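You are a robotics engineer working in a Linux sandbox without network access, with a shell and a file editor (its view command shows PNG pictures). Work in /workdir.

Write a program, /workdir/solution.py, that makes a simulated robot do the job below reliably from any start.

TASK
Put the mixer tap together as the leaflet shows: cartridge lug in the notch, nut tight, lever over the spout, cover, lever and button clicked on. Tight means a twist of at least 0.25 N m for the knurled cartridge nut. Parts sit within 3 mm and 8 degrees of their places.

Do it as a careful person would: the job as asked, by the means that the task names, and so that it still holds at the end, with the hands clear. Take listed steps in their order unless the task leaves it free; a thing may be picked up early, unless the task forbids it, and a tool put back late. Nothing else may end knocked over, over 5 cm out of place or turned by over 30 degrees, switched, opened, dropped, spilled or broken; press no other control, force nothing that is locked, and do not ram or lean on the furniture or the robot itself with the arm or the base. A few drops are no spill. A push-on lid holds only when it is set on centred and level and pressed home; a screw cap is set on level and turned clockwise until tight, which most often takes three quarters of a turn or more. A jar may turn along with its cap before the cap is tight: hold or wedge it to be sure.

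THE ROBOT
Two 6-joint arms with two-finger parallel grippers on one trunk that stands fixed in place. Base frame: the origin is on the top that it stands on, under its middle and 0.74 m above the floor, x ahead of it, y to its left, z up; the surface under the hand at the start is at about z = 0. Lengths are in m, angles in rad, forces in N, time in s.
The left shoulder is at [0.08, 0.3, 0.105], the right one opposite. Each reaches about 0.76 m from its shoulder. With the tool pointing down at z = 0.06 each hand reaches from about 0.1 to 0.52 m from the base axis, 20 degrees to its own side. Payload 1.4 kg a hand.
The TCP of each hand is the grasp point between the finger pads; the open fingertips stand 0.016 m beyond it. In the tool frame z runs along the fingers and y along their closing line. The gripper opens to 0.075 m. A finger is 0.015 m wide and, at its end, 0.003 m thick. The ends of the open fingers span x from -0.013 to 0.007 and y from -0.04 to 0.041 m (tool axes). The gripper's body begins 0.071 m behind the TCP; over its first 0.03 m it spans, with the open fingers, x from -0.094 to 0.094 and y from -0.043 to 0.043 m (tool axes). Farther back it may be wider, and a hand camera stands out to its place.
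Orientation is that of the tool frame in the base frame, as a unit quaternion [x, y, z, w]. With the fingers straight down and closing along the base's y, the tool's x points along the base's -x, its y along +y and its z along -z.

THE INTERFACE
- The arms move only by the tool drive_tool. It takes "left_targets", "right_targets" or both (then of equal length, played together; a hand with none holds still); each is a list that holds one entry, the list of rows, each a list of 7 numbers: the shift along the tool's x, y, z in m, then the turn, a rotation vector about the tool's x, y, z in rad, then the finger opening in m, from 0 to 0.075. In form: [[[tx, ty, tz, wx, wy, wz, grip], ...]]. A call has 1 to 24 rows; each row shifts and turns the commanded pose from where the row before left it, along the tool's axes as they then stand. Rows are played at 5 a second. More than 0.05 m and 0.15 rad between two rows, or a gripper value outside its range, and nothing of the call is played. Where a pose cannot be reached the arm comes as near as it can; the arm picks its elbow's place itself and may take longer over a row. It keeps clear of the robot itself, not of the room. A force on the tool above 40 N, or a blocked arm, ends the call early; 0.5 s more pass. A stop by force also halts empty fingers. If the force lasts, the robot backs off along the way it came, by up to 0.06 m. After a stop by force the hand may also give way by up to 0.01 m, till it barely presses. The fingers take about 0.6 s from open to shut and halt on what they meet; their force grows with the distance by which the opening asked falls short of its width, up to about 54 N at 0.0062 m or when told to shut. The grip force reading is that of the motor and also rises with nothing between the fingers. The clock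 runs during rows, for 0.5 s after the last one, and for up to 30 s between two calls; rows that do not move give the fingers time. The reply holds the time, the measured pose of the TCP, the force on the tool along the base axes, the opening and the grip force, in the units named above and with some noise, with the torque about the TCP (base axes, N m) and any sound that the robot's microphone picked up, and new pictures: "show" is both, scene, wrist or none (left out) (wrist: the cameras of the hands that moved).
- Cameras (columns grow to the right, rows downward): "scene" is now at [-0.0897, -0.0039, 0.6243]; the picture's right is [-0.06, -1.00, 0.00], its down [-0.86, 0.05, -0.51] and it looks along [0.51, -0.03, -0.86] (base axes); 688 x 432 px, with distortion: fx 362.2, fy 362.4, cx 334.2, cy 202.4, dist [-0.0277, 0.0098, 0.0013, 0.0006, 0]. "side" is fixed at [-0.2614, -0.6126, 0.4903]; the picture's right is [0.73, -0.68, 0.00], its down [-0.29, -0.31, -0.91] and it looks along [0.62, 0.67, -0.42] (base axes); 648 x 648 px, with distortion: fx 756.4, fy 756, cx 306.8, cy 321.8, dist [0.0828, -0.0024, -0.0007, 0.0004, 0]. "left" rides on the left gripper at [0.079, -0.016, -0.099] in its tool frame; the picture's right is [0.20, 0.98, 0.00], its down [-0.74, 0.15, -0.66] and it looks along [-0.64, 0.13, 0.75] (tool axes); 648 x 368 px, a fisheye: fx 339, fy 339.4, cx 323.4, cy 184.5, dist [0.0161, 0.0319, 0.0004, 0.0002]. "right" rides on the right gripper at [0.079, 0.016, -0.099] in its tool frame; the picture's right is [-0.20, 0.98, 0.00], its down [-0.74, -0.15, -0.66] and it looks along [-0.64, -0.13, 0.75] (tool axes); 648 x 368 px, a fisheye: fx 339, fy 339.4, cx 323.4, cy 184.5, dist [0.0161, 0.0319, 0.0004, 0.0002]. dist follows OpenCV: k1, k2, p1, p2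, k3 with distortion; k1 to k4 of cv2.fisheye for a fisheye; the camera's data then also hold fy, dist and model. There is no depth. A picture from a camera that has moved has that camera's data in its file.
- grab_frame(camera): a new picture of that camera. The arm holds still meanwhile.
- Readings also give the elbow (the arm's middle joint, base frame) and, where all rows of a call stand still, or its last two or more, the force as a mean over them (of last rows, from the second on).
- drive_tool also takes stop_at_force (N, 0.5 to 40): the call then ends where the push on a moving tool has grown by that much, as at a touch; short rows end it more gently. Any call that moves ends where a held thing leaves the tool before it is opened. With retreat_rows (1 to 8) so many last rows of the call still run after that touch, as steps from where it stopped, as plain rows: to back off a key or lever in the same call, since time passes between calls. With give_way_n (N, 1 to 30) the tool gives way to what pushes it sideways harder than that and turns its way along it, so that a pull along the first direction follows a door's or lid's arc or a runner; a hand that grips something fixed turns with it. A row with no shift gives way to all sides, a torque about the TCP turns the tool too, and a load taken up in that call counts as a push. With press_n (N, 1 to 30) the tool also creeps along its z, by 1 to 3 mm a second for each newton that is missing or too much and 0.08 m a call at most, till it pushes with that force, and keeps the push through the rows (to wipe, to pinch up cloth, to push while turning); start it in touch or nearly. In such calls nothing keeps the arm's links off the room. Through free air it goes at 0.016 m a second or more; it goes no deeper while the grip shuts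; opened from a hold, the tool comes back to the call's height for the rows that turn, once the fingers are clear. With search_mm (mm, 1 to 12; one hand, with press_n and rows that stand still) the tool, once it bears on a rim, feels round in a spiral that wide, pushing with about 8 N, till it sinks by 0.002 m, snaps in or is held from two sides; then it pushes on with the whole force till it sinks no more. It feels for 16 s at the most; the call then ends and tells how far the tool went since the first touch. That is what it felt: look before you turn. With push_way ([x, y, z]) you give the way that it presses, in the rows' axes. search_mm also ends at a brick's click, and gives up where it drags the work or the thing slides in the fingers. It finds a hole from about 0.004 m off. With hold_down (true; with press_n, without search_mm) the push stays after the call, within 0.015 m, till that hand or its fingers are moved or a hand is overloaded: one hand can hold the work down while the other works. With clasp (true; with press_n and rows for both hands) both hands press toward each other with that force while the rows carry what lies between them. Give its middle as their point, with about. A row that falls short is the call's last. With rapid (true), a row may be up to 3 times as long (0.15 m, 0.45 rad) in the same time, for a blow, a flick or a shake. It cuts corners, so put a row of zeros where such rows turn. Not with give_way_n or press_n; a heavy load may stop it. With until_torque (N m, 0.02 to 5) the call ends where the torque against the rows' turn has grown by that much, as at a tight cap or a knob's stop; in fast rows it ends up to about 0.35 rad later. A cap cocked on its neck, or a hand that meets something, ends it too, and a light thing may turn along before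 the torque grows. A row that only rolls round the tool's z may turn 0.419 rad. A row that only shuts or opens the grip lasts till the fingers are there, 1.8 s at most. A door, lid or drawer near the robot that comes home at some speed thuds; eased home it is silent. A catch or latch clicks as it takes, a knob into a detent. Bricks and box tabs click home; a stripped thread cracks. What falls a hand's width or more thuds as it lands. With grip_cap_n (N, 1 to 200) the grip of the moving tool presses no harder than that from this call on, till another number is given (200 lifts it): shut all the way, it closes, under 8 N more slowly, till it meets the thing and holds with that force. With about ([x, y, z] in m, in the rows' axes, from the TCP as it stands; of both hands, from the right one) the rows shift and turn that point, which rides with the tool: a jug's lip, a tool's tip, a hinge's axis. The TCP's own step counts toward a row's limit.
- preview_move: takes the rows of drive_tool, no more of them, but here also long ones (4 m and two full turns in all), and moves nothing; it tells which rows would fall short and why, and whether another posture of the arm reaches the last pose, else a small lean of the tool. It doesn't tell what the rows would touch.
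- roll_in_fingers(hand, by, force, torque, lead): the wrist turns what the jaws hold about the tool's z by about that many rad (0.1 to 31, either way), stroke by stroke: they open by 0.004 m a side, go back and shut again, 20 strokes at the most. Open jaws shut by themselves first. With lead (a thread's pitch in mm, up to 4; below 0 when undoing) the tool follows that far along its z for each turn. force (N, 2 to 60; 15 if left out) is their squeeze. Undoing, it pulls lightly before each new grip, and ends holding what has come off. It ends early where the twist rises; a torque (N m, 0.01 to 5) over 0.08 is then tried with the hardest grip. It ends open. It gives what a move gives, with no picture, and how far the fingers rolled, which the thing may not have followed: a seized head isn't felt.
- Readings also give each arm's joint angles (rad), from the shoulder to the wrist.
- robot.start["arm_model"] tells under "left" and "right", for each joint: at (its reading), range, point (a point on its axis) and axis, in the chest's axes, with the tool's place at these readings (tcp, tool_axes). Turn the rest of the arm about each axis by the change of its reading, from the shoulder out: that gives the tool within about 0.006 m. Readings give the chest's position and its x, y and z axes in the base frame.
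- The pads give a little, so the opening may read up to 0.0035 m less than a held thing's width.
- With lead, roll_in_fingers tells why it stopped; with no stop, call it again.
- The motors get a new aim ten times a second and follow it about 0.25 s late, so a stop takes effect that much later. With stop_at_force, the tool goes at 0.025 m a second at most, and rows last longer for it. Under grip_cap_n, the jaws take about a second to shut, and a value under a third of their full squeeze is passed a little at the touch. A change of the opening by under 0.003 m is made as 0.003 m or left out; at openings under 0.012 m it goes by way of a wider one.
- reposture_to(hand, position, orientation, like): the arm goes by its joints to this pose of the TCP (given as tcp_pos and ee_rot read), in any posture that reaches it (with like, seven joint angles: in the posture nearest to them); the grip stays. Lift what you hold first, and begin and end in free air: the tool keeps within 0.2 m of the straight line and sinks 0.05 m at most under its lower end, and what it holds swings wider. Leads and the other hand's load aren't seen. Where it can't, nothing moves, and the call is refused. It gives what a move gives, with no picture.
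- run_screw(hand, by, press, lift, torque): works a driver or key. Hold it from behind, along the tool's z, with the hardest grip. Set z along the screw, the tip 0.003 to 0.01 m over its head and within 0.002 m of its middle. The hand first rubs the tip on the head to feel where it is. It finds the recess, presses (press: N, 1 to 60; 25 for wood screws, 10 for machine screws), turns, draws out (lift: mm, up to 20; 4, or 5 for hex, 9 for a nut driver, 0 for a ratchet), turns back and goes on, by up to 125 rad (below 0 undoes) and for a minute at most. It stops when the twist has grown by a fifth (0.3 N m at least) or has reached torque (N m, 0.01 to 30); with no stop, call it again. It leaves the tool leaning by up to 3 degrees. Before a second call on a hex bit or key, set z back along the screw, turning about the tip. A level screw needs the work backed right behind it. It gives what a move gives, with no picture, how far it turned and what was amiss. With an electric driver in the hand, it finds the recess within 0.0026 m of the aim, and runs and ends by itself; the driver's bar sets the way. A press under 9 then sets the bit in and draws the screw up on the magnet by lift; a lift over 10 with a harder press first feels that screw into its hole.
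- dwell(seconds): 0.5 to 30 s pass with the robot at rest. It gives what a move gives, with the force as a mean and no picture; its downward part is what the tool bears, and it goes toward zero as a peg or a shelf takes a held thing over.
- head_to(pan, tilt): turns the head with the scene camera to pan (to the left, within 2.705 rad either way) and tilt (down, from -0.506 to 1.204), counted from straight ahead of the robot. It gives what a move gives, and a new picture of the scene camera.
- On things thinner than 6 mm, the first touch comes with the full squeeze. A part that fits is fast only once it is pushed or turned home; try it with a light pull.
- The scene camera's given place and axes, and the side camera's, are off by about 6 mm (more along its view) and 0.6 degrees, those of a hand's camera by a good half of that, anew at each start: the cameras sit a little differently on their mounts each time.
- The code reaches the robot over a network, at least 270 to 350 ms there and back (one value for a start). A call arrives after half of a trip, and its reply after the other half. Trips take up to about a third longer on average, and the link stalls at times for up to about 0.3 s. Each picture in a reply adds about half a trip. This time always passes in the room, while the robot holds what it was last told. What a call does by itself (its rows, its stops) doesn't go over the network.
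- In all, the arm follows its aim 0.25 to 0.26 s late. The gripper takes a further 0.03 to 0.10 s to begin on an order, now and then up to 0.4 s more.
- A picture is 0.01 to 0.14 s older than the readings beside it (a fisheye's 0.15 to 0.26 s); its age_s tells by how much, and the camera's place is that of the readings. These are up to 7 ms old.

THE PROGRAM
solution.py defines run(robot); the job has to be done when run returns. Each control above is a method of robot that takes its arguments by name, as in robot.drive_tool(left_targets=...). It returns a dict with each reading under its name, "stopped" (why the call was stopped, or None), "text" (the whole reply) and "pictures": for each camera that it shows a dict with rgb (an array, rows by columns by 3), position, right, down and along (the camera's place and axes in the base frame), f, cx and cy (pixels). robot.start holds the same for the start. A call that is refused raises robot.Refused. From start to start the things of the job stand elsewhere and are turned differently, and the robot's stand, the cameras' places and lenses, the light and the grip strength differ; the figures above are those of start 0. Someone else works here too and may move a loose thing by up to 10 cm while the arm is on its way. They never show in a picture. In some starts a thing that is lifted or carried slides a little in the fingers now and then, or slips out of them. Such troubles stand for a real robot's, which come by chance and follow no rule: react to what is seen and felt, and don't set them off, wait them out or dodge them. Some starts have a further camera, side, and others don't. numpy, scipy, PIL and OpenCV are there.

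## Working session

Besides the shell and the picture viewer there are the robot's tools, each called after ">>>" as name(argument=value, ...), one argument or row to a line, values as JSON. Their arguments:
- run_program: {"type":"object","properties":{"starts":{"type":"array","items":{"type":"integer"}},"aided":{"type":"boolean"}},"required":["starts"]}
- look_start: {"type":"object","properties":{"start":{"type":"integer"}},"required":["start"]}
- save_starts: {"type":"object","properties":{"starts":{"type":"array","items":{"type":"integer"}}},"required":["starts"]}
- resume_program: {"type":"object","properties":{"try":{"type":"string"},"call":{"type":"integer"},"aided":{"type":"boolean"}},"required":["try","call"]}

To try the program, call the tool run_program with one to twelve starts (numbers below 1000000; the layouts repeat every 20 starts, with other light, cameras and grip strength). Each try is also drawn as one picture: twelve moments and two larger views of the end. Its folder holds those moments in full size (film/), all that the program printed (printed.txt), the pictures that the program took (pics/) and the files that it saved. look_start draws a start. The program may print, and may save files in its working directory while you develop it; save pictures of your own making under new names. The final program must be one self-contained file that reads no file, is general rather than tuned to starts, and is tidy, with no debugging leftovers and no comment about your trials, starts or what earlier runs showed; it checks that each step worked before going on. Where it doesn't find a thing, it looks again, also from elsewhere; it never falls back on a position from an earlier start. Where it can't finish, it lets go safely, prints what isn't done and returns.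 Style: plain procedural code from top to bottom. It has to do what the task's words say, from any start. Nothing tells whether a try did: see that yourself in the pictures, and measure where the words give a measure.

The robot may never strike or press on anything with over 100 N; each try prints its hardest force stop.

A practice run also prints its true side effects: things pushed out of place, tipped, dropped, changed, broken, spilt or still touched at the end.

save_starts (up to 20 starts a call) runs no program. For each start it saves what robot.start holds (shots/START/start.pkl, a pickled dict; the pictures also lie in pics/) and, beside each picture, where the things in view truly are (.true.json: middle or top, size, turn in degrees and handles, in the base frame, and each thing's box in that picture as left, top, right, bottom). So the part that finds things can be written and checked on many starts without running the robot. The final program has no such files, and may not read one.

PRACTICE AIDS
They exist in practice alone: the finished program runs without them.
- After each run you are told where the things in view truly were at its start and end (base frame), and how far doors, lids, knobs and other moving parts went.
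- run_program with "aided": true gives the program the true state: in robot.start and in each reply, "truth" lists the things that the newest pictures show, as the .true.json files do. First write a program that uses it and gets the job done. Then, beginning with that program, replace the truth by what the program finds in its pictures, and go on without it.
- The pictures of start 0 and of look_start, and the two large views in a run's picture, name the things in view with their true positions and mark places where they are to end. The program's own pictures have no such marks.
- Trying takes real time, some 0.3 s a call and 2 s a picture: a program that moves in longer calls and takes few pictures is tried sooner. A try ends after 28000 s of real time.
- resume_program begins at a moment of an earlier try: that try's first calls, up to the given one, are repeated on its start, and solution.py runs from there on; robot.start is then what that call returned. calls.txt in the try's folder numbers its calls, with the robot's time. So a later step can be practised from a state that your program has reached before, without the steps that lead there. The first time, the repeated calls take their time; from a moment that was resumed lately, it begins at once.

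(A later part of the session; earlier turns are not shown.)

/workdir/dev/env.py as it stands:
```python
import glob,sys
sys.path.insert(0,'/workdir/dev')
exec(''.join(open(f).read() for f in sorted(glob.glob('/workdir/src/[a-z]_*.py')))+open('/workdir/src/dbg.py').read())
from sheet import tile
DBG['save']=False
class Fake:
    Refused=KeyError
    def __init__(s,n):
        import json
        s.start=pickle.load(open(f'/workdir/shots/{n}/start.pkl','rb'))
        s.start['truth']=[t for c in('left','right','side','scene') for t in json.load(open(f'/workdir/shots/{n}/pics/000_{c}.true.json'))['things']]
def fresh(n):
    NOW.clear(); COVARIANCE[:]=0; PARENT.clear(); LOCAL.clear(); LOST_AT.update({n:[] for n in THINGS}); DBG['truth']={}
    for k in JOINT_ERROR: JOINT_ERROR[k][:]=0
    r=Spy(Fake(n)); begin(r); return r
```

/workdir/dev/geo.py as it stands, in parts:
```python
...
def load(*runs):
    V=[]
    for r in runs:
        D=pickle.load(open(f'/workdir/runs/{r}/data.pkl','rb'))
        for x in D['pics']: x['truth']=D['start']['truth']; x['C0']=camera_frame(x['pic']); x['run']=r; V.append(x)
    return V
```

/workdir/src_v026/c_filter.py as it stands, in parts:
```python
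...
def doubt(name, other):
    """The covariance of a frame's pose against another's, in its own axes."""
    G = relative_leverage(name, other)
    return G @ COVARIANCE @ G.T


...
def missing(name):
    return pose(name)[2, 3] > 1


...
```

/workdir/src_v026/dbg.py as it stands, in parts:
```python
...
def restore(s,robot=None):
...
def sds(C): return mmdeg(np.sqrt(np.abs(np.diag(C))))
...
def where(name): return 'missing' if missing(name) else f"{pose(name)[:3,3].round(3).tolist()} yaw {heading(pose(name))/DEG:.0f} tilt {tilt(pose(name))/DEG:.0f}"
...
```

>>> run_program(
  starts=[100,101,102,103,104,105,106,107,108,109,110,111],
)

```text
start 100: the program ran to its end; ended at 2740 s after 1994 calls; force stops 0; side effects: none; picture: runs/027_start100/film.png
truly, at the start (base frame, m): tap body middle [0.25, -0.007, 0.056], turned -28.0 degrees; seal plate middle [0.185, 0.185, 0.011], turned -90.0 degrees; tap cartridge middle [0.26, 0.253, 0.034], turned -180.0 degrees; waste rod middle [0.36, -0.305, 0.053], turned -90.0 degrees; knurled cartridge nut middle [0.35, 0.19, 0.017], turned -90.0 degrees; dome cover middle [0.345, -0.22, 0.024], turned -90.0 degrees; tap lever middle [0.217, -0.225, 0.021], turned -90.0 degrees; lever button middle [0.21, -0.305, 0.011], turned -90.0 degrees; green lever tray middle [0.27, -0.26, 0.02], turned -90.0 degrees; green cartridge tray middle [0.27, 0.22, 0.006], turned -90.0 degrees; mixer tap leaflet middle [0.517, -0.02, 0.133], turned -90.0 degrees
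truly, at the end (base frame, m): tap body middle [0.25, -0.007, 0.056], turned -28.0 degrees; seal plate middle [0.262, 0.015, 0.09], turned -164.0 degrees; tap cartridge middle [0.262, 0.017, 0.125], turned -28.0 degrees; waste rod middle [0.36, -0.305, 0.053], turned -90.0 degrees; knurled cartridge nut middle [0.261, 0.014, 0.116], turned -42.0 degrees; dome cover middle [0.261, 0.014, 0.119], turned 49.0 degrees; tap lever middle [0.304, -0.199, 0.021], turned 162.0 degrees; lever button middle [0.21, -0.305, 0.011], turned -90.0 degrees; green lever tray middle [0.27, -0.26, 0.02], turned -90.0 degrees; green cartridge tray middle [0.27, 0.22, 0.006], turned -90.0 degrees
it_part lever the lever catches on the way in
c1281 TROUBLE fit_part lever no grip on the lever leads to the tap
c1328 CAUGHT lever [0. 0.] rel [ -0.5   0.2 150.5] 
c1353 CAUGHT lever [0. 0.] rel [ -0.4  -0.5 150.7] 
c1370 CAUGHT lever [0.3 1.5] rel [ -0.3  -0.2 150.3] 
c1387 CAUGHT lever [-0.3 -1.5] rel [ -0.3  -0.2 150.2] 
c1407 CAUGHT lever [-1.3  0.3] rel [ -0.3  -0.3 150.4] 
c1424 CAUGHT lever [ 1.3 -0.3] rel [ -0.2   0.4 150.2] 
c1438 CAUGHT lever [0.7 2.9] rel [ -4.1  -1.1 153.2] 
c1453 CAUGHT lever [-0.7 -2.9] rel [  2.9   1.3 152.5] 
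c1473 CAUGHT lever [-1.1  2.1] rel [ -0.1  -0.5 149.5] 
c1491 CAUGHT lever [ 1.1 -2.1] rel [  0.2   0.6 149.3] 
c1508 CAUGHT lever [1.9 1.4] rel [  0.3   0.6 149.1] 
c1528 CAUGHT lever [-1.9 -1.4] rel [  0.4  -0.  148.9] 
c1528 TROUBLE fit_part lever the lever catches on the way in
c1533 SLID lever [-1.3  0.  -1.1  0.9 -3.6  2.8] 0.64 pic 88
c1558 CAUGHT lever [0. 0.] rel [ -0.3   0.6 150.3] 
c1586 CAUGHT lever [0. 0.] rel [ -0.5  -0.3 150.4] 
c1604 CAUGHT lever [0.3 1.5] rel [ -0.8  -0.7 149.8] 
c1624 CAUGHT lever [-0.3 -1.5] rel [ -0.6   0.2 149.8] 
c1642 CAUGHT lever [-1.3  0.2] rel [ -0.7  -0.6 149.6] 
c1662 CAUGHT lever [ 1.3 -0.2] rel [ -0.4   0.5 149.7] 
c1677 CAUGHT lever [0.5 3. ] rel [ -0.7  -0.5 149.5] 
c1691 CAUGHT lever [-0.5 -3. ] rel [  1.6   1.6 153.2] 
c1711 CAUGHT lever [-1.2  2. ] rel [ -1.8  -2.2 152.6] 
c1724 CAUGHT lever [ 1.2 -2. ] rel [ -0.3   0.6 149.5] 
c1741 CAUGHT lever [1.8 1.5] rel [ -3.9   0.8 154.5] 
c1761 CAUGHT lever [-1.8 -1.5] rel [  2.2  -1.7 152.1] 
c1761 TROUBLE fit_part lever the lever catches on the way in
c1789 CAUGHT lever [0. 0.] rel [ -0.9  -0.6 150.2] 
c1809 CAUGHT lever [0. 0.] rel [ -1.    0.5 150.3] 
c1824 CAUGHT lever [0.3 1.5] rel [ -1.    0.1 150.2] 
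c1841 CAUGHT lever [-0.3 -1.5] rel [ -0.9  -0.3 150.2] 
c1855 CAUGHT lever [-1.3  0.2] rel [ -1.1  -0.2 150.2] 
c1875 CAUGHT lever [ 1.3 -0.2] rel [ -1.1   0.3 150. ] 
c1892 CAUGHT lever [0.5 3. ] rel [ -1.3  -0.1 150.1] 
c1908 CAUGHT lever [-0.5 -3. ] rel [ -0.9   0.1 150.2] 
c1921 CAUGHT lever [-1.2  2. ] rel [ -1.4  -0.9 150.3] 
c1934 CAUGHT lever [ 1.2 -2. ] rel [  0.2   2.2 152.9] 
c1954 CAUGHT lever [1.8 1.5] rel [ -1.1   0.1 149.5] 
c1974 CAUGHT lever [-1.8 -1.5] rel [ -1.1  -0.6 149.2] 
c1974 TROUBLE fit_part lever the lever catches on the way in
Not done: lever, button, rod, since the lever catches on the way in.
c1979 SLID lever [0. 0. 0. 0. 0. 0.] 0.54 pic 97
c1994 == end: sim 2740s real 4328s cpu 80s pics 99

start 101: the program ran to its end; ended at 879 s after 517 calls; force stops 0; side effects: none; picture: runs/027_start101/film.png
truly, at the start (base frame, m): tap body middle [0.234, 0.001, 0.056], turned -71.0 degrees; seal plate middle [0.185, 0.185, 0.011], turned -90.0 degrees; tap cartridge middle [0.26, 0.253, 0.034], turned -180.0 degrees; waste rod middle [0.36, -0.305, 0.053], turned -90.0 degrees; knurled cartridge nut middle [0.35, 0.19, 0.017], turned -90.0 degrees; dome cover middle [0.345, -0.22, 0.024], turned -90.0 degrees; tap lever middle [0.217, -0.225, 0.021], turned -90.0 degrees; lever button middle [0.21, -0.305, 0.011], turned -90.0 degrees; green lever tray middle [0.27, -0.26, 0.02], turned -90.0 degrees; green cartridge tray middle [0.27, 0.22, 0.006], turned -90.0 degrees; mixer tap leaflet middle [0.517, -0.02, 0.133], turned -90.0 degrees
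truly, at the end (base frame, m): tap body middle [0.234, 0.001, 0.056], turned -71.0 degrees; seal plate middle [0.257, 0.008, 0.09], turned -160.0 degrees; tap cartridge middle [0.258, 0.009, 0.125], turned -70.0 degrees; waste rod middle [0.298, 0.022, 0.083], turned -19.0 degrees; knurled cartridge nut middle [0.257, 0.008, 0.116], turned -5.0 degrees; dome cover middle [0.257, 0.008, 0.119], turned 31.0 degrees; tap lever middle [0.226, -0.002, 0.154], turned -71.0 degrees; lever button middle [0.257, 0.009, 0.169], turned -111.0 degrees; green lever tray middle [0.27, -0.26, 0.02], turned -90.0 degrees; green cartridge tray middle [0.27, 0.22, 0.006], turned -90.0 degrees
c300 nut turns 2.99 twist 0.54
c367 ! drive_tool left hand out of reach, approached as far as the arm can: row 1 (row 1: the arm would meet the robot's body; short by 0.005 m and 0.017 rad)
c367 TROUBLE fit_part lever the left arm was stopped (out of reach)
c517 == end: sim 879s real 1251s cpu 45s pics 76

start 102: the program ran to its end; ended at 826 s after 490 calls; force stops 0; side effects: none; picture: runs/027_start102/film.png
truly, at the start (base frame, m): tap body middle [0.286, -0.004, 0.056], turned -74.0 degrees; seal plate middle [0.235, 0.185, 0.011], turned -90.0 degrees; tap cartridge middle [0.31, 0.253, 0.034], turned -180.0 degrees; waste rod middle [0.41, -0.305, 0.053], turned -90.0 degrees; knurled cartridge nut middle [0.4, 0.19, 0.017], turned -90.0 degrees; dome cover middle [0.395, -0.22, 0.024], turned -90.0 degrees; tap lever middle [0.267, -0.225, 0.021], turned -90.0 degrees; lever button middle [0.26, -0.305, 0.011], turned -90.0 degrees; green lever tray middle [0.32, -0.26, 0.02], turned -90.0 degrees; green cartridge tray middle [0.32, 0.22, 0.006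], turned -90.0 degrees; mixer tap leaflet middle [0.572, -0.006, 0.133], turned -90.0 degrees
truly, at the end (base frame, m): tap body middle [0.286, -0.004, 0.056], turned -74.0 degrees; seal plate middle [0.309, 0.002, 0.09], turned -139.0 degrees; tap cartridge middle [0.31, 0.002, 0.125], turned -73.0 degrees; waste rod middle [0.351, 0.014, 0.083], turned -15.0 degrees; knurled cartridge nut middle [0.309, 0.002, 0.116], turned -30.0 degrees; dome cover middle [0.309, 0.002, 0.119], turned 55.0 degrees; tap lever middle [0.277, -0.007, 0.154], turned -74.0 degrees; lever button middle [0.309, 0.002, 0.169], turned -62.0 degrees; green lever tray middle [0.32, -0.26, 0.02], turned -90.0 degrees; green cartridge tray middle [0.32, 0.22, 0.006], turned -90.0 degrees
c269 nut turns 3.02 twist 0.57
c490 == end: sim 826s real 1183s cpu 46s pics 74

start 103: the program ran to its end; ended at 865 s after 531 calls; force stops 0; side effects: none; picture: runs/027_start103/film.png
truly, at the start (base frame, m): tap body middle [0.27, -0.02, 0.056], turned 105.0 degrees; seal plate middle [0.185, 0.185, 0.011], turned -90.0 degrees; tap cartridge middle [0.26, 0.253, 0.034], turned -180.0 degrees; waste rod middle [0.36, -0.305, 0.053], turned -90.0 degrees; knurled cartridge nut middle [0.35, 0.19, 0.017], turned -90.0 degrees; dome cover middle [0.345, -0.22, 0.024], turned -90.0 degrees; tap lever middle [0.217, -0.225, 0.021], turned -90.0 degrees; lever button middle [0.21, -0.305, 0.011], turned -90.0 degrees; green lever tray middle [0.27, -0.26, 0.02], turned -90.0 degrees; green cartridge tray middle [0.27, 0.22, 0.006], turned -90.0 degrees; mixer tap leaflet middle [0.517, -0.02, 0.133], turned -90.0 degrees
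truly, at the end (base frame, m): tap body middle [0.27, -0.019, 0.056], turned 104.0 degrees; tap cartridge middle [0.245, -0.026, 0.125], turned 103.0 degrees; waste rod middle [0.204, -0.038, 0.083], turned -9.0 degrees; knurled cartridge nut middle [0.247, -0.026, 0.116], turned -25.0 degrees; dome cover middle [0.247, -0.026, 0.119], turned 90.0 degrees; tap lever middle [0.278, -0.017, 0.154], turned 104.0 degrees; lever button middle [0.247, -0.025, 0.169], turned -86.0 degrees; green lever tray middle [0.27, -0.26, 0.02], turned -90.0 degrees; green cartridge tray middle [0.27, 0.22, 0.006], turned -90.0 degrees
c326 nut turns 3.03 twist 0.58
c409 TROUBLE fit_part lever no grip on the lever leads to the tap
c527 SLID rod [0. 0. 0. 0. 0. 0.] 0.00 pic 76
c531 == end: sim 865s real 1288s cpu 57s pics 78

start 104: the program ran to its end; ended at 841 s after 504 calls; force stops 0; side effects: none; picture: runs/027_start104/film.png
truly, at the start (base frame, m): tap body middle [0.381, -0.04, 0.056], turned -99.0 degrees; seal plate middle [0.282, 0.188, 0.011], turned -89.0 degrees; tap cartridge middle [0.356, 0.258, 0.034], turned -179.0 degrees; waste rod middle [0.46, -0.305, 0.053], turned -90.0 degrees; knurled cartridge nut middle [0.447, 0.195, 0.017], turned -89.0 degrees; dome cover middle [0.445, -0.22, 0.024], turned -90.0 degrees; tap lever middle [0.317, -0.225, 0.021], turned -90.0 degrees; lever button middle [0.31, -0.305, 0.011], turned -90.0 degrees; green lever tray middle [0.37, -0.26, 0.02], turned -90.0 degrees; green cartridge tray middle [0.367, 0.224, 0.006], turned -89.0 degrees; mixer tap leaflet middle [0.617, -0.02, 0.133], turned -90.0 degrees
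truly, at the end (base frame, m): tap body middle [0.326, 0.013, 0.056], turned -99.0 degrees; seal plate middle [0.349, 0.01, 0.09], turned -150.0 degrees; tap cartridge middle [0.351, 0.009, 0.125], turned -100.0 degrees; waste rod middle [0.395, 0.003, 0.083], turned -35.0 degrees; knurled cartridge nut middle [0.35, 0.009, 0.116], turned -57.0 degrees; dome cover middle [0.35, 0.009, 0.119], turned 41.0 degrees; tap lever middle [0.317, 0.014, 0.154], turned -99.0 degrees; lever button middle [0.35, 0.009, 0.169], turned -17.0 degrees; green lever tray middle [0.37, -0.26, 0.02], turned -90.0 degrees; green cartridge tray middle [0.367, 0.224, 0.006], turned -89.0 degrees
c8 LOSE tap [0.41, -0.045, 0.0] yaw 171 tilt 0 pic 2
c8 found tap [0.353, 0.009, -0.0] yaw 172 tilt 0 
c234 nut turns 2.99 twist 0.62
c329 CAUGHT lever [0. 0.] rel [  0.3  -3.8 155.9] 
c424 SLID rod [0. 0. 0. 0. 0. 0.] 0.54 pic 71
c429 SLID rod [0. 0. 0. 0. 0. 0.] 0.43 pic 72
c447 CAUGHT rod [0. 0.] rel [-45.8  -2.2  77.6] 
c453 SLID rod [0. 0. 0. 0. 0. 0.] 0.52 pic 74
c504 == end: sim 841s real 1179s cpu 51s pics 79

start 105: the program ran to its end; ended at 972 s after 599 calls; force stops 0; side effects: none; picture: runs/027_start105/film.png
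truly, at the start (base frame, m): tap body middle [0.376, -0.026, 0.056], turned 59.0 degrees; seal plate middle [0.285, 0.185, 0.011], turned -90.0 degrees; tap cartridge middle [0.36, 0.253, 0.034], turned -180.0 degrees; waste rod middle [0.46, -0.305, 0.053], turned -90.0 degrees; knurled cartridge nut middle [0.45, 0.19, 0.017], turned -90.0 degrees; dome cover middle [0.445, -0.22, 0.024], turned -90.0 degrees; tap lever middle [0.317, -0.225, 0.021], turned -90.0 degrees; lever button middle [0.31, -0.305, 0.011], turned -90.0 degrees; green lever tray middle [0.37, -0.26, 0.02], turned -90.0 degrees; green cartridge tray middle [0.37, 0.22, 0.006], turned -90.0 degrees; mixer tap leaflet middle [0.617, -0.02, 0.133], turned -90.0 degrees
truly, at the end (base frame, m): tap body middle [0.376, -0.026, 0.056], turned 59.0 degrees; seal plate middle [0.355, -0.013, 0.09], turned -135.0 degrees; tap cartridge middle [0.354, -0.012, 0.125], turned 55.0 degrees; waste rod middle [0.319, 0.009, 0.083], turned -34.0 degrees; knurled cartridge nut middle [0.356, -0.014, 0.116], turned -53.0 degrees; dome cover middle [0.356, -0.014, 0.119], turned 26.0 degrees; tap lever middle [0.383, -0.03, 0.154], turned 58.0 degrees; lever button middle [0.356, -0.013, 0.169], turned 35.0 degrees; green lever tray middle [0.37, -0.26, 0.02], turned -90.0 degrees; green cartridge tray middle [0.37, 0.22, 0.006], turned -90.0 degrees
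c354 nut turns 3.02 twist 0.69
c366 SLID cover [ 3.5  0.1 -1.1 -0.1  4.6  0.1] 0.70 pic 48
c455 TROUBLE fit_part lever no grip on the lever leads to the tap
c599 == end: sim 972s real 1417s cpu 52s pics 81

start 106: the program ran to its end; ended at 790 s after 442 calls; force stops 0; side effects: none; picture: runs/027_start106/film.png
truly, at the start (base frame, m): tap body middle [0.249, 0.032, 0.056], turned 156.0 degrees; seal plate middle [0.185, 0.235, 0.011], turned -90.0 degrees; tap cartridge middle [0.26, 0.303, 0.034], turned -180.0 degrees; waste rod middle [0.36, -0.255, 0.053], turned -90.0 degrees; knurled cartridge nut middle [0.35, 0.24, 0.017], turned -90.0 degrees; dome cover middle [0.345, -0.17, 0.024], turned -90.0 degrees; tap lever middle [0.217, -0.175, 0.021], turned -90.0 degrees; lever button middle [0.21, -0.255, 0.011], turned -90.0 degrees; green cartridge tray middle [0.27, 0.27, 0.006], turned -90.0 degrees; green lever tray middle [0.27, -0.21, 0.02], turned -90.0 degrees; mixer tap leaflet middle [0.52, 0.018, 0.133], turned -90.0 degrees
truly, at the end (base frame, m): tap body middle [0.249, 0.032, 0.056], turned 156.0 degrees; seal plate middle [0.239, 0.01, 0.09], turned -89.0 degrees; tap cartridge middle [0.239, 0.009, 0.125], turned 156.0 degrees; waste rod middle [0.221, -0.031, 0.083], turned 4.0 degrees; knurled cartridge nut middle [0.239, 0.01, 0.116], turned -55.0 degrees; dome cover middle [0.239, 0.01, 0.119], turned 57.0 degrees; tap lever middle [0.252, 0.04, 0.154], turned 156.0 degrees; lever button middle [0.239, 0.011, 0.169], turned -123.0 degrees; green cartridge tray middle [0.27, 0.27, 0.006], turned -90.0 degrees; green lever tray middle [0.27, -0.21, 0.02], turned -90.0 degrees
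c217 nut turns 2.99 twist 0.56
c285 ! drive_tool left hand out of reach, approached as far as the arm can: row 1 (row 1: the arm would meet the robot's body; short by 0.009 m and 0.017 rad)
c285 TROUBLE fit_part lever the left arm was stopped (out of reach)
c396 ! drive_tool left hand out of reach, approached as far as the arm can: row 10 (row 10: joint 4 at its end (1 is at the shoulder); short by 0.008 m and 0.017 rad)
c396 TROUBLE fit_part rod the left arm was stopped (out of reach)
c442 == end: sim 790s real 1132s cpu 53s pics 81

start 107: the program ran to its end; ended at 1214 s after 761 calls; force stops 0; side effects: none; picture: runs/027_start107/film.png
truly, at the start (base frame, m): tap body middle [0.408, -0.129, 0.056], turned -180.0 degrees; seal plate middle [0.285, 0.085, 0.011], turned -90.0 degrees; tap cartridge middle [0.36, 0.153, 0.034], turned -180.0 degrees; waste rod middle [0.46, -0.405, 0.053], turned -90.0 degrees; knurled cartridge nut middle [0.45, 0.09, 0.017], turned -90.0 degrees; dome cover middle [0.445, -0.32, 0.024], turned -90.0 degrees; tap lever middle [0.317, -0.325, 0.021], turned -90.0 degrees; lever button middle [0.31, -0.405, 0.011], turned -90.0 degrees; green lever tray middle [0.37, -0.36, 0.02], turned -90.0 degrees; green cartridge tray middle [0.37, 0.12, 0.006], turned -90.0 degrees; mixer tap leaflet middle [0.62, -0.128, 0.133], turned -89.0 degrees
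truly, at the end (base frame, m): tap body middle [0.409, -0.129, 0.056], turned -180.0 degrees; seal plate middle [0.409, -0.153, 0.09], turned -123.0 degrees; tap cartridge middle [0.409, -0.155, 0.125], turned 176.0 degrees; waste rod middle [0.409, -0.199, 0.083], turned 44.0 degrees; knurled cartridge nut middle [0.409, -0.153, 0.116], turned -94.0 degrees; dome cover middle [0.409, -0.153, 0.119], turned -74.0 degrees; tap lever middle [0.409, -0.121, 0.154], turned -180.0 degrees; lever button middle [0.409, -0.153, 0.169], turned -136.0 degrees; green lever tray middle [0.37, -0.36, 0.02], turned -90.0 degrees
c72 ! drive_tool stopped in row 5 (right hand): the held thing left the tool; the commanded pose is now the measured one
c73 LOSE cartridge [0.36, 0.156, 0.053] yaw 91 tilt 1 pic 18
c73 TROUBLE fit_part cartridge the cartridge slipped out of the fingers
c79 found cartridge [0.364, 0.161, 0.005] yaw 176 tilt 0 
c148 ! drive_tool stopped in row 6 (right hand): the held thing left the tool; the commanded pose is now the measured one
c149 LOSE nut [0.449, 0.091, 0.038] yaw 119 tilt 1 pic 31
c149 TROUBLE fit_part nut the nut slipped out of the fingers
c155 found nut [0.448, 0.093, 0.005] yaw 131 tilt 0 
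c194 TROUBLE fit_part nut the nut does not line up
c451 ! drive_tool right hand out of reach, approached as far as the arm can: row 1 (row 1: joint 4 at its end (1 is at the shoulder); short by 0.012 m and 0.035 rad)
c451 TROUBLE screw_nut the right arm was stopped (out of reach)
c485 nut turns 3.03 twist 0.64
c598 TROUBLE fit_part lever no grip on the lever leads to the tap
c761 == end: sim 1214s real 1629s cpu 69s pics 97

start 108: the program ran to its end; ended at 756 s after 434 calls; force stops 0; side effects: none; picture: runs/027_start108/film.png
truly, at the start (base frame, m): tap body middle [0.249, 0.041, 0.056], turned -98.0 degrees; seal plate middle [0.185, 0.235, 0.011], turned -90.0 degrees; tap cartridge middle [0.26, 0.303, 0.034], turned -180.0 degrees; waste rod middle [0.36, -0.255, 0.053], turned -90.0 degrees; knurled cartridge nut middle [0.35, 0.24, 0.017], turned -90.0 degrees; dome cover middle [0.345, -0.17, 0.024], turned -90.0 degrees; tap lever middle [0.217, -0.175, 0.021], turned -90.0 degrees; lever button middle [0.21, -0.255, 0.011], turned -90.0 degrees; green cartridge tray middle [0.27, 0.27, 0.006], turned -90.0 degrees; green lever tray middle [0.27, -0.21, 0.02], turned -90.0 degrees; mixer tap leaflet middle [0.517, 0.03, 0.133], turned -90.0 degrees
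truly, at the end (base frame, m): tap body middle [0.186, 0.044, 0.056], turned -94.0 degrees; seal plate middle [0.21, 0.042, 0.09], turned -60.0 degrees; tap cartridge middle [0.212, 0.042, 0.125], turned -93.0 degrees; waste rod middle [0.255, 0.038, 0.083], turned -13.0 degrees; knurled cartridge nut middle [0.211, 0.042, 0.116], turned -27.0 degrees; dome cover middle [0.211, 0.042, 0.119], turned 70.0 degrees; tap lever middle [0.178, 0.045, 0.154], turned -94.0 degrees; lever button middle [0.21, 0.042, 0.169], turned -105.0 degrees; green cartridge tray middle [0.27, 0.27, 0.006], turned -90.0 degrees; green lever tray middle [0.27, -0.21, 0.02], turned -90.0 degrees
c17 LOSE tap [0.274, 0.037, -0.0] yaw 173 tilt 0 pic 5
c17 found tap [0.212, 0.041, -0.0] yaw 176 tilt 0 
c240 nut turns 2.98 twist 0.53
c407 SLID rod [0. 0. 0. 0. 0. 0.] 0.00 pic 71
c434 == end: sim 756s real 1117s cpu 51s pics 74

start 109: the program ran to its end; ended at 805 s after 476 calls; force stops 0; side effects: none; picture: runs/027_start109/film.png
truly, at the start (base frame, m): tap body middle [0.236, -0.025, 0.056], turned -157.0 degrees; seal plate middle [0.185, 0.185, 0.011], turned -90.0 degrees; tap cartridge middle [0.26, 0.253, 0.034], turned -180.0 degrees; waste rod middle [0.36, -0.305, 0.053], turned -90.0 degrees; knurled cartridge nut middle [0.35, 0.19, 0.017], turned -90.0 degrees; dome cover middle [0.345, -0.22, 0.024], turned -90.0 degrees; tap lever middle [0.217, -0.225, 0.021], turned -90.0 degrees; lever button middle [0.21, -0.305, 0.011], turned -90.0 degrees; green lever tray middle [0.27, -0.26, 0.02], turned -90.0 degrees; green cartridge tray middle [0.27, 0.22, 0.006], turned -90.0 degrees; mixer tap leaflet middle [0.517, -0.02, 0.133], turned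 -90.0 degrees
truly, at the end (base frame, m): tap body middle [0.236, -0.025, 0.056], turned -157.0 degrees; seal plate middle [0.246, -0.048, 0.09], turned -163.0 degrees; tap cartridge middle [0.246, -0.049, 0.125], turned -157.0 degrees; waste rod middle [0.262, -0.087, 0.083], turned 61.0 degrees; knurled cartridge nut middle [0.246, -0.047, 0.116], turned -23.0 degrees; dome cover middle [0.246, -0.047, 0.119], turned 84.0 degrees; tap lever middle [0.232, -0.017, 0.154], turned -157.0 degrees; lever button middle [0.245, -0.047, 0.169], turned -107.0 degrees; green lever tray middle [0.27, -0.26, 0.02], turned -90.0 degrees; green cartridge tray middle [0.27, 0.22, 0.006], turned -90.0 degrees
c270 nut turns 2.98 twist 0.55
c476 == end: sim 804s real 1174s cpu 45s pics 72

start 110: the program ran to its end; ended at 798 s after 457 calls; force stops 0; side effects: none; picture: runs/027_start110/film.png
truly, at the start (base frame, m): tap body middle [0.391, -0.037, 0.056], turned 104.0 degrees; seal plate middle [0.285, 0.185, 0.011], turned -90.0 degrees; tap cartridge middle [0.36, 0.253, 0.034], turned -180.0 degrees; waste rod middle [0.46, -0.305, 0.053], turned -90.0 degrees; knurled cartridge nut middle [0.45, 0.19, 0.017], turned -90.0 degrees; dome cover middle [0.445, -0.22, 0.024], turned -90.0 degrees; tap lever middle [0.317, -0.225, 0.021], turned -90.0 degrees; lever button middle [0.31, -0.305, 0.011], turned -90.0 degrees; green lever tray middle [0.37, -0.26, 0.02], turned -90.0 degrees; green cartridge tray middle [0.37, 0.22, 0.006], turned -90.0 degrees; mixer tap leaflet middle [0.617, -0.02, 0.133], turned -90.0 degrees
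truly, at the end (base frame, m): tap body middle [0.391, -0.037, 0.056], turned 104.0 degrees; seal plate middle [0.368, -0.044, 0.09], turned -179.0 degrees; tap cartridge middle [0.366, -0.044, 0.125], turned 104.0 degrees; waste rod middle [0.326, -0.054, 0.083], turned -33.0 degrees; knurled cartridge nut middle [0.368, -0.043, 0.116], turned -40.0 degrees; dome cover middle [0.368, -0.043, 0.119], turned -2.0 degrees; tap lever middle [0.399, -0.035, 0.154], turned 105.0 degrees; lever button middle [0.367, -0.043, 0.169], turned 43.0 degrees; green lever tray middle [0.37, -0.26, 0.02], turned -90.0 degrees; green cartridge tray middle [0.37, 0.22, 0.006], turned -90.0 degrees
c107 SLID nut [ 2.1  0.1  7.4 -0.1 -1.5  0.2] 0.80 pic 27
c229 nut turns 3.02 twist 0.58
c313 TROUBLE fit_part lever no grip on the lever leads to the tap
c457 == end: sim 797s real 1103s cpu 52s pics 80

start 111: the program ran to its end; ended at 973 s after 571 calls; force stops 0; side effects: none; picture: runs/027_start111/film.png
truly, at the start (base frame, m): tap body middle [0.266, -0.013, 0.056], turned -50.0 degrees; seal plate middle [0.185, 0.185, 0.011], turned -90.0 degrees; tap cartridge middle [0.26, 0.253, 0.034], turned -180.0 degrees; waste rod middle [0.36, -0.305, 0.053], turned -90.0 degrees; knurled cartridge nut middle [0.35, 0.19, 0.017], turned -90.0 degrees; dome cover middle [0.345, -0.22, 0.024], turned -90.0 degrees; tap lever middle [0.217, -0.225, 0.021], turned -90.0 degrees; lever button middle [0.21, -0.305, 0.011], turned -90.0 degrees; green lever tray middle [0.27, -0.26, 0.02], turned -90.0 degrees; green cartridge tray middle [0.27, 0.22, 0.006], turned -90.0 degrees; mixer tap leaflet middle [0.517, -0.02, 0.133], turned -90.0 degrees
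truly, at the end (base frame, m): tap body middle [0.266, -0.013, 0.056], turned -50.0 degrees; seal plate middle [0.285, 0.002, 0.09], turned 179.0 degrees; tap cartridge middle [0.285, 0.005, 0.125], turned -50.0 degrees; waste rod middle [0.318, 0.032, 0.083], turned 3.0 degrees; knurled cartridge nut middle [0.284, 0.003, 0.116], turned -79.0 degrees; dome cover middle [0.284, 0.003, 0.119], turned 61.0 degrees; tap lever middle [0.259, -0.018, 0.154], turned -49.0 degrees; lever button middle [0.284, 0.004, 0.169], turned -92.0 degrees; green lever tray middle [0.27, -0.26, 0.02], turned -90.0 degrees; green cartridge tray middle [0.27, 0.22, 0.006], turned -90.0 degrees
c88 TROUBLE fit_part cartridge no grip on the cartridge leads to the tap
c337 nut turns 3.03 twist 0.61
c434 CAUGHT lever [0. 0.] rel [  0.   -0.  150.3] 
c571 == end: sim 972s real 1342s cpu 78s pics 89
```

```bash
cd /workdir; grep -n "fit_part lever" runs/027_start100/log.txt | head -20; awk '/fit_part lever/{f=1} f' runs/027_start100/log.txt | cut -c1-190 | grep -v "creep_down\|CAUGHT" | head -60
```

```text
172:c342 fit_part lever
212:c585   TROUBLE fit_part lever the lever catches on the way in
216:c587 fit_part lever
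251:c799   TROUBLE fit_part lever the lever catches on the way in
255:c801 fit_part lever
290:c1009   TROUBLE fit_part lever the lever catches on the way in
294:c1011 fit_part lever
331:c1264   TROUBLE fit_part lever the lever catches on the way in
335:c1266 fit_part lever
340:c1281   TROUBLE fit_part lever no grip on the lever leads to the tap
344:c1284 fit_part lever
384:c1528   TROUBLE fit_part lever the lever catches on the way in
388:c1530 fit_part lever
424:c1761   TROUBLE fit_part lever the lever catches on the way in
428:c1763 fit_part lever
463:c1974   TROUBLE fit_part lever the lever catches on the way in
c342 fit_part lever
c343   pic 53 scene 0.1s: left tr 0.82/81|right t 0.75/43|tap 0.76/189|cartrid 0.78/35|cover 0.73/94|lever 0.63/113
c343   fetch lever
c343     grip lever right lean 25 yaw 61
c345     pic 54 right 0.1s: left tr 0.84/37|right t 0.83/49|tap 0.56/75|lever 0.63/105|rod 0.75/66
c347     pic 55 right 0.2s: left tr 0.83/26|right t 0.84/40|tap 0.44/63|lever 0.58/118|rod 0.77/66
c352     pic 56 right 0.3s: left tr 0.79/25|right t 0.49/31|tap 0.62/94|rod 0.72/66|lever 0.57/103
c354   pic 57 right 0.2s: left tr 0.63/40|cartrid 0.77/18|cover 0.76/53|lever 0.62/103
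c354   line_up lever 0.158
c360     pic 58 right 0.2s: left tr 0.66/40|cartrid 0.69/13|cover 0.74/42|lever 0.62/104
c366   -> rel [  0.2   0.1 157.8] tilt 0.1 yaw -0.0 F [0.8, 0.4, -0.1] w 0.0409
c366   lower lever
c380     pic 59 right 0.2s: left tr 0.65/40|cover 0.76/47|lever 0.62/104
c380     look_across lever
c382       pic 60 left 0.3s: right t 0.81/51|tap 0.68/74|cartrid 0.79/16|cover 0.72/102|button 0.71/65|rod 0.75/68|lever 0.75/102
c383     -> rel [ -0.7  -0.1 153.8] tilt 3.4 yaw -1.0 F [0.8, -0.1, -1.6] w 0.0409
c585   TROUBLE fit_part lever the lever catches on the way in
c585 back_off left
c585 back_off right
c587 == fit_part('lever',): sim 903s real 1281s cpu 39s pics 61
c587 fit_part lever
c588   pic 61 scene 0.1s: left tr 0.82/81|right t 0.77/51|tap 0.75/191|cartrid 0.79/44|cover 0.75/124
c590   pic 62 right 0.2s: left tr 0.65/40|cartrid 0.76/20|cover 0.75/50|lever 0.64/105
c590   line_up lever 0.158
c596     pic 63 right 0.2s: left tr 0.66/40|cover 0.74/40|lever 0.62/106
c600   -> rel [ -0.2   0.2 157.9] tilt 0.0 yaw 0.0 F [0.3, 0.5, -0.7] w 0.0409
c600   lower lever
c616     pic 64 right 0.2s: left tr 0.65/39|cover 0.75/44|lever 0.62/106
c616     look_across lever
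c618       pic 65 left 0.3s: right t 0.85/56|tap 0.76/110|cartrid 0.78/21|cover 0.75/102|button 0.72/65|rod 0.77/69|lever 0.64/93
c619     -> rel [  0.1   1.  156.9] tilt 0.7 yaw -0.4 F [-0.6, -1.1, -2.4] w 0.0409
c799   TROUBLE fit_part lever the lever catches on the way in
c799 back_off left
c799 back_off right
c801 == fit_part('lever',): sim 1179s real 1716s cpu 44s pics 66
c801 fit_part lever
c802   pic 66 scene 0.1s: left tr 0.82/81|right t 0.76/49|tap 0.74/191|cartrid 0.79/44|cover 0.74/131
c804   pic 67 right 0.2s: left tr 0.65/38|cartrid 0.75/18|cover 0.76/49|lever 0.61/105
c804   line_up lever 0.158
c810     pic 68 right 0.2s: left tr 0.66/40|cover 0.72/38|lever 0.61/105
c815   -> rel [ -0.2   0.2 158. ] tilt 0.1 yaw 0.0 F [1.4, 0.5, -0.5] w 0.0409
c815   lower lever
c836     pic 69 right 0.2s: left tr 0.68/43|tap 0.70/15|cover 0.77/48|lever 0.61/106
c836     look_across lever
c838       pic 70 left 0.2s: left tr 0.75/59|tap 0.71/146|cartrid 0.74/16|cover 0.73/111|lever 0.69/89
c839     -> rel [ -0.1  -1.6 154.2] tilt 1.2 yaw -0.1 F [-0.5, -0.1, -2.3] w 0.0409
c1009   TROUBLE fit_part lever the lever catches on the way in
c1009 back_off left
c1009 back_off right
c1011 == fit_part('lever',): sim 1448s real 2274s cpu 49s pics 71
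c1011 fit_part lever
c1012   pic 71 scene 0.1s: left tr 0.82/81|right t 0.75/48|tap 0.75/190|cartrid 0.79/44|cover 0.75/135
c1014   SLID lever [0. 0. 0. 0. 0. 0.] 0.52 pic 72
c1014   pic 72 right 0.2s: left tr 0.64/42|cartrid 0.76/14|cover 0.76/51|lever 0.52/108
c1014   line_up lever 0.158
c1020     SLID lever [-1.9 -0.   0.1  0.  -4.2 -0.1] 0.64 pic 73
c1020     pic 73 right 0.2s: left tr 0.69/44|tap 0.72/13|cover 0.74/44|lever 0.64/107
c1030   -> rel [  0.5  -0.1 157.9] tilt 0.2 yaw 0.0 F [2.1, 1.8, -0.8] w 0.0409
c1030   lower lever
c1043     pic 74 right 0.3s: left tr 0.71/50|tap 0.63/22|cover 0.72/38|lever 0.65/107
```

```bash
cd /workdir; awk '/fit_part lever/{f=1} f' runs/027_start111/log.txt | cut -c1-190 | head -32; for s in 101 102 103 104 105 106 107 108 109 110; do awk '/fit_part lever/{f=1} /fit_part button/{f=0} f' runs/027_start$s/log.txt | grep -- "-> rel" | head -3 | cut -c1-90|tail -2; done
```

```text
c399 fit_part lever
c400   pic 63 scene 0.1s: left tr 0.80/82|right t 0.82/49|tap 0.66/176|cartrid 0.78/15|cover 0.73/88|lever 0.76/139
c400   fetch lever
c400     grip lever right lean 30 yaw -30
c402     pic 64 right 0.1s: right t 0.84/64|lever 0.68/121|button 0.79/65|rod 0.62/66
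c404     pic 65 right 0.1s: right t 0.84/54|lever 0.68/126|button 0.74/65|rod 0.62/40
c409     pic 66 right 0.2s: right t 0.78/52|rod 0.56/66|lever 0.73/111
c411   pic 67 right 0.2s: left tr 0.82/28|right t 0.82/23|cartrid 0.79/38|cover 0.64/93|lever 0.70/112
c411   line_up lever 0.158
c415     pic 68 right 0.2s: left tr 0.83/32|right t 0.78/22|cartrid 0.78/16|cover 0.66/98|lever 0.70/113
c421   -> rel [  0.    0.2 157.4] tilt 0.2 yaw -0.1 F [0.1, 0.0, -0.9] w 0.0409
c421   lower lever
c421     creep_down lever
c434     CAUGHT lever [0. 0.] rel [  0.   -0.  150.3] 
c440     pic 69 right 0.2s: left tr 0.83/32|right t 0.77/20|cartrid 0.80/18|cover 0.65/82|lever 0.71/114
c440     look_across lever
c442       pic 70 left 0.2s: left tr 0.77/45|right t 0.82/24|tap 0.64/180|cartrid 0.70/18|cover 0.63/98|rod 0.71/67|lever 0.69/91
c443     -> rel [  0.   -0.  154.6] tilt 0.4 yaw 0.5 F [-0.1, 0.5, -1.5] w 0.0409
c445     creep_down lever
c462   -> rel [ -0.1  -0.8 139.3] tilt 0.1 yaw 0.2 F [-0.6, -2.3, -0.1] w 0.0409
c462   push_home lever
c463     bear 10 2 rel [  0.6  -0.2 138.5] tilt 0.2 yaw 0.2 F [-0.6, -1.1, 6.0] w 0.0409
c464     bear 15 2 rel [  1.1  -0.1 138. ] tilt 0.4 yaw 0.2 F [-0.9, 0.0, 12.6] w 0.0409
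c465     bear 20 2 rel [  1.5   0.4 137.2] tilt 0.6 yaw 0.2 F [-1.0, -0.4, 17.3] w 0.0409
c466     ! drive_tool heard: snap
c466     bear 25 2 rel [  3.9   1.1 133.3] tilt 1.5 yaw 0.2 F [-0.6, -1.1, 22.8] w 0.0409
c467     bear 12.5 1 rel [  0.9  -0.2 136.8] tilt 0.5 yaw 0.2 F [-0.7, 0.8, 11.0] w 0.0409
c468     bear 0 1 rel [  0.1  -0.5 138.2] tilt 0.1 yaw 0.1 F [-1.0, -1.3, -2.6] w 0.0409
c468   -> rel [  0.1  -0.5 138.2] tilt 0.1 yaw 0.1 F [-1.0, -1.3, -2.6] w 0.0409
c470   confirm lever right 0.138
c471     pic 71 right 0.1s: left tr 0.82/25|right t 0.82/27|cover 0.68/23|lever 0.59/119|rod 0.78/34
c471   -> rel [ -0.    0.1 137.7] tilt 1.4 yaw 0.6 F [0.2, 0.5, -0.2] w 0.0749
c416   -> rel [ -0.2   0.2 139.4] tilt 0.0 yaw -0.0 F [-0.4, 0.8, 1.2] w 0.0407
c421   -> rel [  0.    0.7 137.8] tilt 0.2 yaw -0.1 F [0.2, -0.2, -1.9] w 0.0407
c382   -> rel [ -0.4   0.5 139. ] tilt 0.1 yaw -0.0 F [-0.8, 0.0, 0.5] w 0.0409
c387   -> rel [  0.6   0.1 137.8] tilt 0.2 yaw -0.0 F [0.4, -1.2, -1.0] w 0.0409
c447   -> rel [  1.   -0.1 139.5] tilt 0.2 yaw -0.1 F [1.4, 0.4, 2.0] w 0.0409
c454   -> rel [ -0.2   0.  138.1] tilt 0.2 yaw 0.0 F [0.3, 0.0, -2.4] w 0.0409
c335     -> rel [ -0.3   0.9 161.2] tilt 0.1 yaw 0.1 F [-0.8, -0.5, -1.8] w 0.041
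c360   -> rel [ -0.2   0.5 139.1] tilt 0.2 yaw -0.0 F [-0.3, -1.0, -0.2] w 0.041
c493   -> rel [  0.3   0.3 139.5] tilt 0.1 yaw -0.0 F [-0.3, -0.1, 0.1] w 0.0407
c499   -> rel [  0.8  -0.2 138.4] tilt 0.3 yaw -0.1 F [0.3, 0.8, -1.8] w 0.0407
c323   -> rel [  0.2  -0.4 139.1] tilt 0.2 yaw 0.0 F [0.3, 1.1, 0.0] w 0.0407
c329   -> rel [ -0.   -0.2 138.1] tilt 0.1 yaw -0.0 F [-1.2, 0.9, -4.1] w 0.0407
c645   -> rel [  0.1  -0.5 139.2] tilt 0.2 yaw 0.0 F [-1.5, -0.4, 0.1] w 0.0408
c650   -> rel [  0.9  -0.3 137.9] tilt 0.2 yaw -0.0 F [0.8, 2.3, -1.9] w 0.0408
c338   -> rel [  0.1   0.2 138.7] tilt 0.2 yaw 0.0 F [-1.2, -0.6, 1.2] w 0.0406
c344   -> rel [  0.2   0.3 137.6] tilt 0.2 yaw 0.1 F [0.0, -0.5, -0.5] w 0.0406
c383   -> rel [  0.2   0.2 139.1] tilt 0.2 yaw -0.0 F [-1.0, 0.7, -0.7] w 0.0407
c389   -> rel [  0.3   0.8 137.9] tilt 0.3 yaw -0.1 F [-0.7, -1.1, -1.4] w 0.0407
c355   -> rel [  0.1  -0.3 139.4] tilt 0.2 yaw 0.0 F [1.9, 1.6, 0.6] w 0.0409
c361   -> rel [ -0.3   0.2 138.1] tilt 0.2 yaw 0.2 F [-0.8, -1.3, -4.3] w 0.0407
```

```bash
cd /workdir; cat dev/zoom.py; tail -8 runs/027_start100/log.txt | cut -c1-200; python3 - <<'E'
exec(open("/workdir/dev/env.py").read())
restore('/workdir/runs/027_start100/cp_1994.pkl')
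for n in ('tap','lever','cartridge','cover'): print(n,where(n))
E
python3 dev/zoom.py 027_start100:56:lever 027_start100:58:lever 027_start100:60:lever
```

```text
# python3 dev/zoom.py run:pic:name ... -> raw crop and overlay, side by side
exec(open("/workdir/dev/env.py").read())
ims=[]
for a in sys.argv[1:]:
    run,k,name=a.split(':'); p=pickle.load(open(f'/workdir/runs/{run}/dbg/{int(k):03d}.pkl','rb')); restore(p['state']); pic=p['picture']; cam=p['camera']
    try: look(cam,None,pic)
    except Trouble: pass
    S=3; c=project(pic,put(relative(name,cam+' camera'),np.array([0,0,0.01])))*S; H,W=pic['rgb'].shape[:2]
    if cam in HANDS: c=np.array([W*S,H*S])-c
    x,y=int(np.clip(c[0]-230,0,W*S-460)),int(np.clip(c[1]-210,0,H*S-420))
    ims+=[drawing(pic,cam,n,S)[y:y+420,x:x+460] for n in ([],THINGS)]
cv2.imwrite('/workdir/pics/m.png',tile(ims[0::2]+ims[1::2],len(ims)//2))
c1974 back_off right
c1976 == clear_hands(): sim 2705s real 4292s cpu 76s pics 97
c1976 clear_hands
c1976   set_down lever
c1979     SLID lever [0. 0. 0. 0. 0. 0.] 0.54 pic 97
c1979     pic 97 right 0.2s: right t 0.81/48|button 0.74/64|lever 0.54/103
c1993     pic 98 right 0.1s: right t 0.81/48|lever 0.66/107|button 0.75/65|rod 0.75/60
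c1994 == end: sim 2740s real 4328s cpu 80s pics 99
tap [0.263, 0.014, 0.0] yaw -118 tilt 0
lever [0.295, -0.23, 0.005] yaw 95 tilt 0
cartridge [0.263, 0.015, 0.096] yaw -118 tilt 1
cover [0.262, 0.015, 0.1] yaw -118 tilt 1
c382 SLID lever [-0.4 -0.2  1.7  0.8 -3.   0.8] 0.75 pic 2
```

View /workdir/pics/m.png

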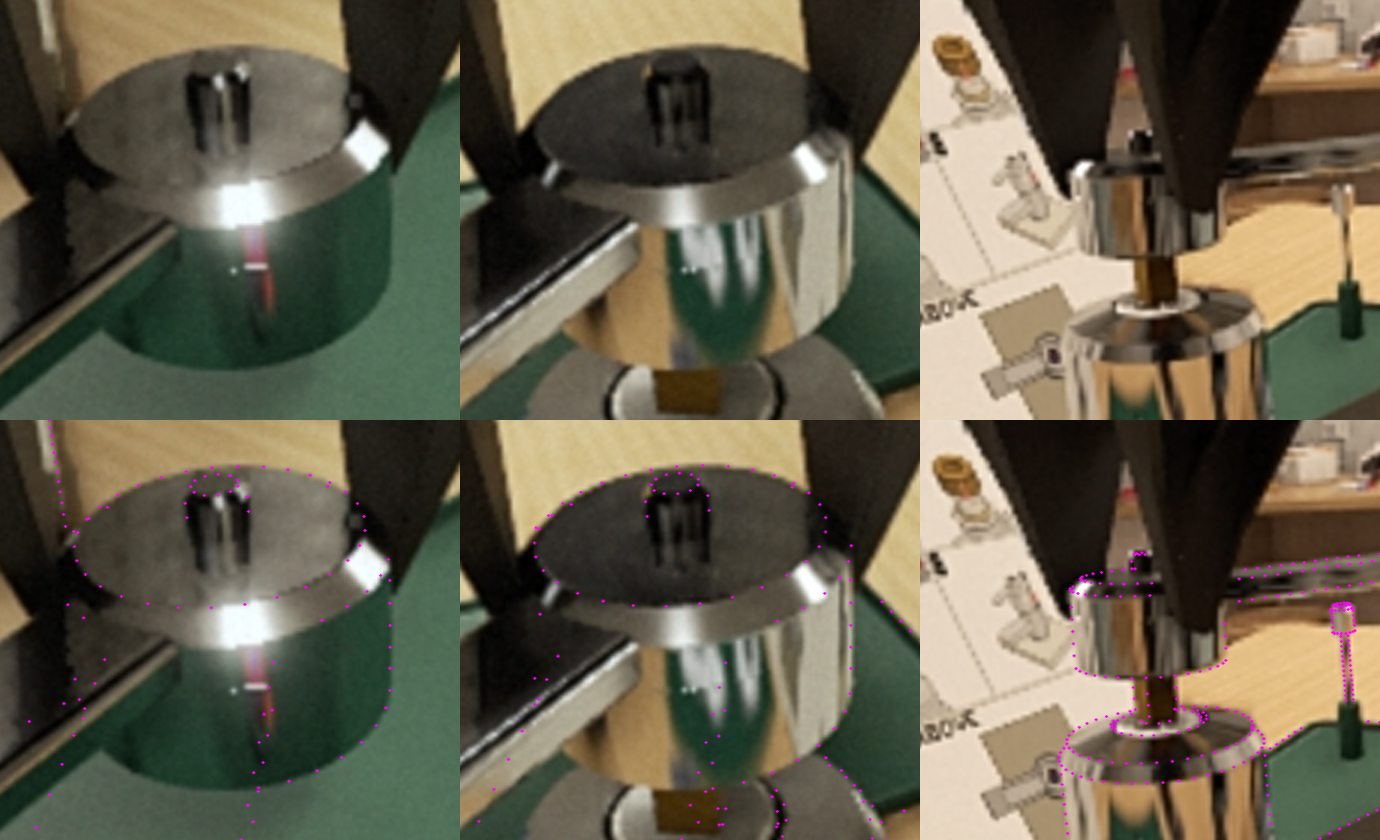

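```bash
cd /workdir; grep -n "lever" runs/027_start100/log.txt | head -24 | sed 's/pic \([0-9]*\) \([a-z]*\).*\(lever [0-9./]*\).*/pic \1 \2 \3/' | cut -c1-150; python3 - <<'E'
exec(open("/workdir/dev/env.py").read())
last=None
for k in range(0,58):
    p=pickle.load(open(f'/workdir/runs/027_start100/dbg/{k:03d}.pkl','rb')); restore(p['state'])
    w=where('lever')
    if w!=last and not missing('lever'): print(k,p['camera'],w,sds(doubt('lever',None)).round(1))
    last=w
E
```

```text
12:c8   found lever [0.251, -0.223, 0.005] yaw -139 tilt 0 
16:c15   pic 4 right lever 0.59/127
17:c18   pic 5 right lever 0.08/13
19:c20   pic 6 right lever 0.57/129
22:c21   pic 7 scene lever 0.57/140
28:c34   pic 11 left lever 0.57/146
30:c38     pic 12 left lever 0.59/142
36:c55     pic 13 left lever 0.57/146
40:c56   pic 14 scene lever 0.52/140
50:c70   pic 20 left lever 0.71/59
52:c75     pic 21 left lever 0.74/49
58:c94   pic 22 scene lever 0.51/140
59:c96   pic 23 left lever 0.70/65
61:c100     pic 24 left lever 0.73/52
78:c123     pic 25 left lever 0.54/77
82:c124   pic 26 scene lever 0.50/139
85:c126     pic 27 left lever 0.73/121
86:c128     pic 28 left lever 0.65/120
87:c139     pic 29 left lever 0.75/121
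88:c141   pic 30 left lever 0.57/145
90:c146     pic 31 left lever 0.57/145
93:c159     pic 32 left lever 0.55/128
99:c179     pic 33 left lever 0.58/139
103:c180   pic 34 scene lever 0.52/140
3 left [0.251, -0.223, 0.005] yaw -139 tilt 0 [2.8 2.7 0.3 0.2 0.2 0.9]
4 right [0.25, -0.223, 0.005] yaw -139 tilt 0 [2.7 2.7 0.3 0.2 0.2 0.9]
5 right [0.251, -0.225, 0.005] yaw -139 tilt 0 [1.5 1.4 0.2 0.2 0.2 0.5]
6 right [0.25, -0.226, 0.005] yaw -139 tilt 0 [1.3 1.3 0.2 0.2 0.2 0.5]
7 scene [0.25, -0.225, 0.005] yaw -139 tilt 0 [1.2 1.3 0.2 0.2 0.2 0.4]
10 left [0.25, -0.226, 0.005] yaw -139 tilt 0 [1.1 1.2 0.2 0.2 0.2 0.4]
11 left [0.25, -0.225, 0.005] yaw -139 tilt 0 [1.1 1.2 0.2 0.2 0.2 0.4]
48 right [0.25, -0.226, 0.005] yaw -139 tilt 0 [1.  1.2 0.2 0.2 0.1 0.3]
52 right [0.25, -0.225, 0.005] yaw -139 tilt 0 [1.  1.1 0.2 0.2 0.1 0.3]
55 right [0.251, -0.225, 0.005] yaw -139 tilt 0 [1.  1.1 0.2 0.2 0.1 0.3]
56 right [0.249, -0.225, 0.046] yaw -139 tilt 0 [1.3 1.4 0.6 1.2 1.2 1.5]
57 right [0.26, 0.013, 0.172] yaw -118 tilt 0 [1.3 1.2 0.9 0.4 0.4 0.4]
```

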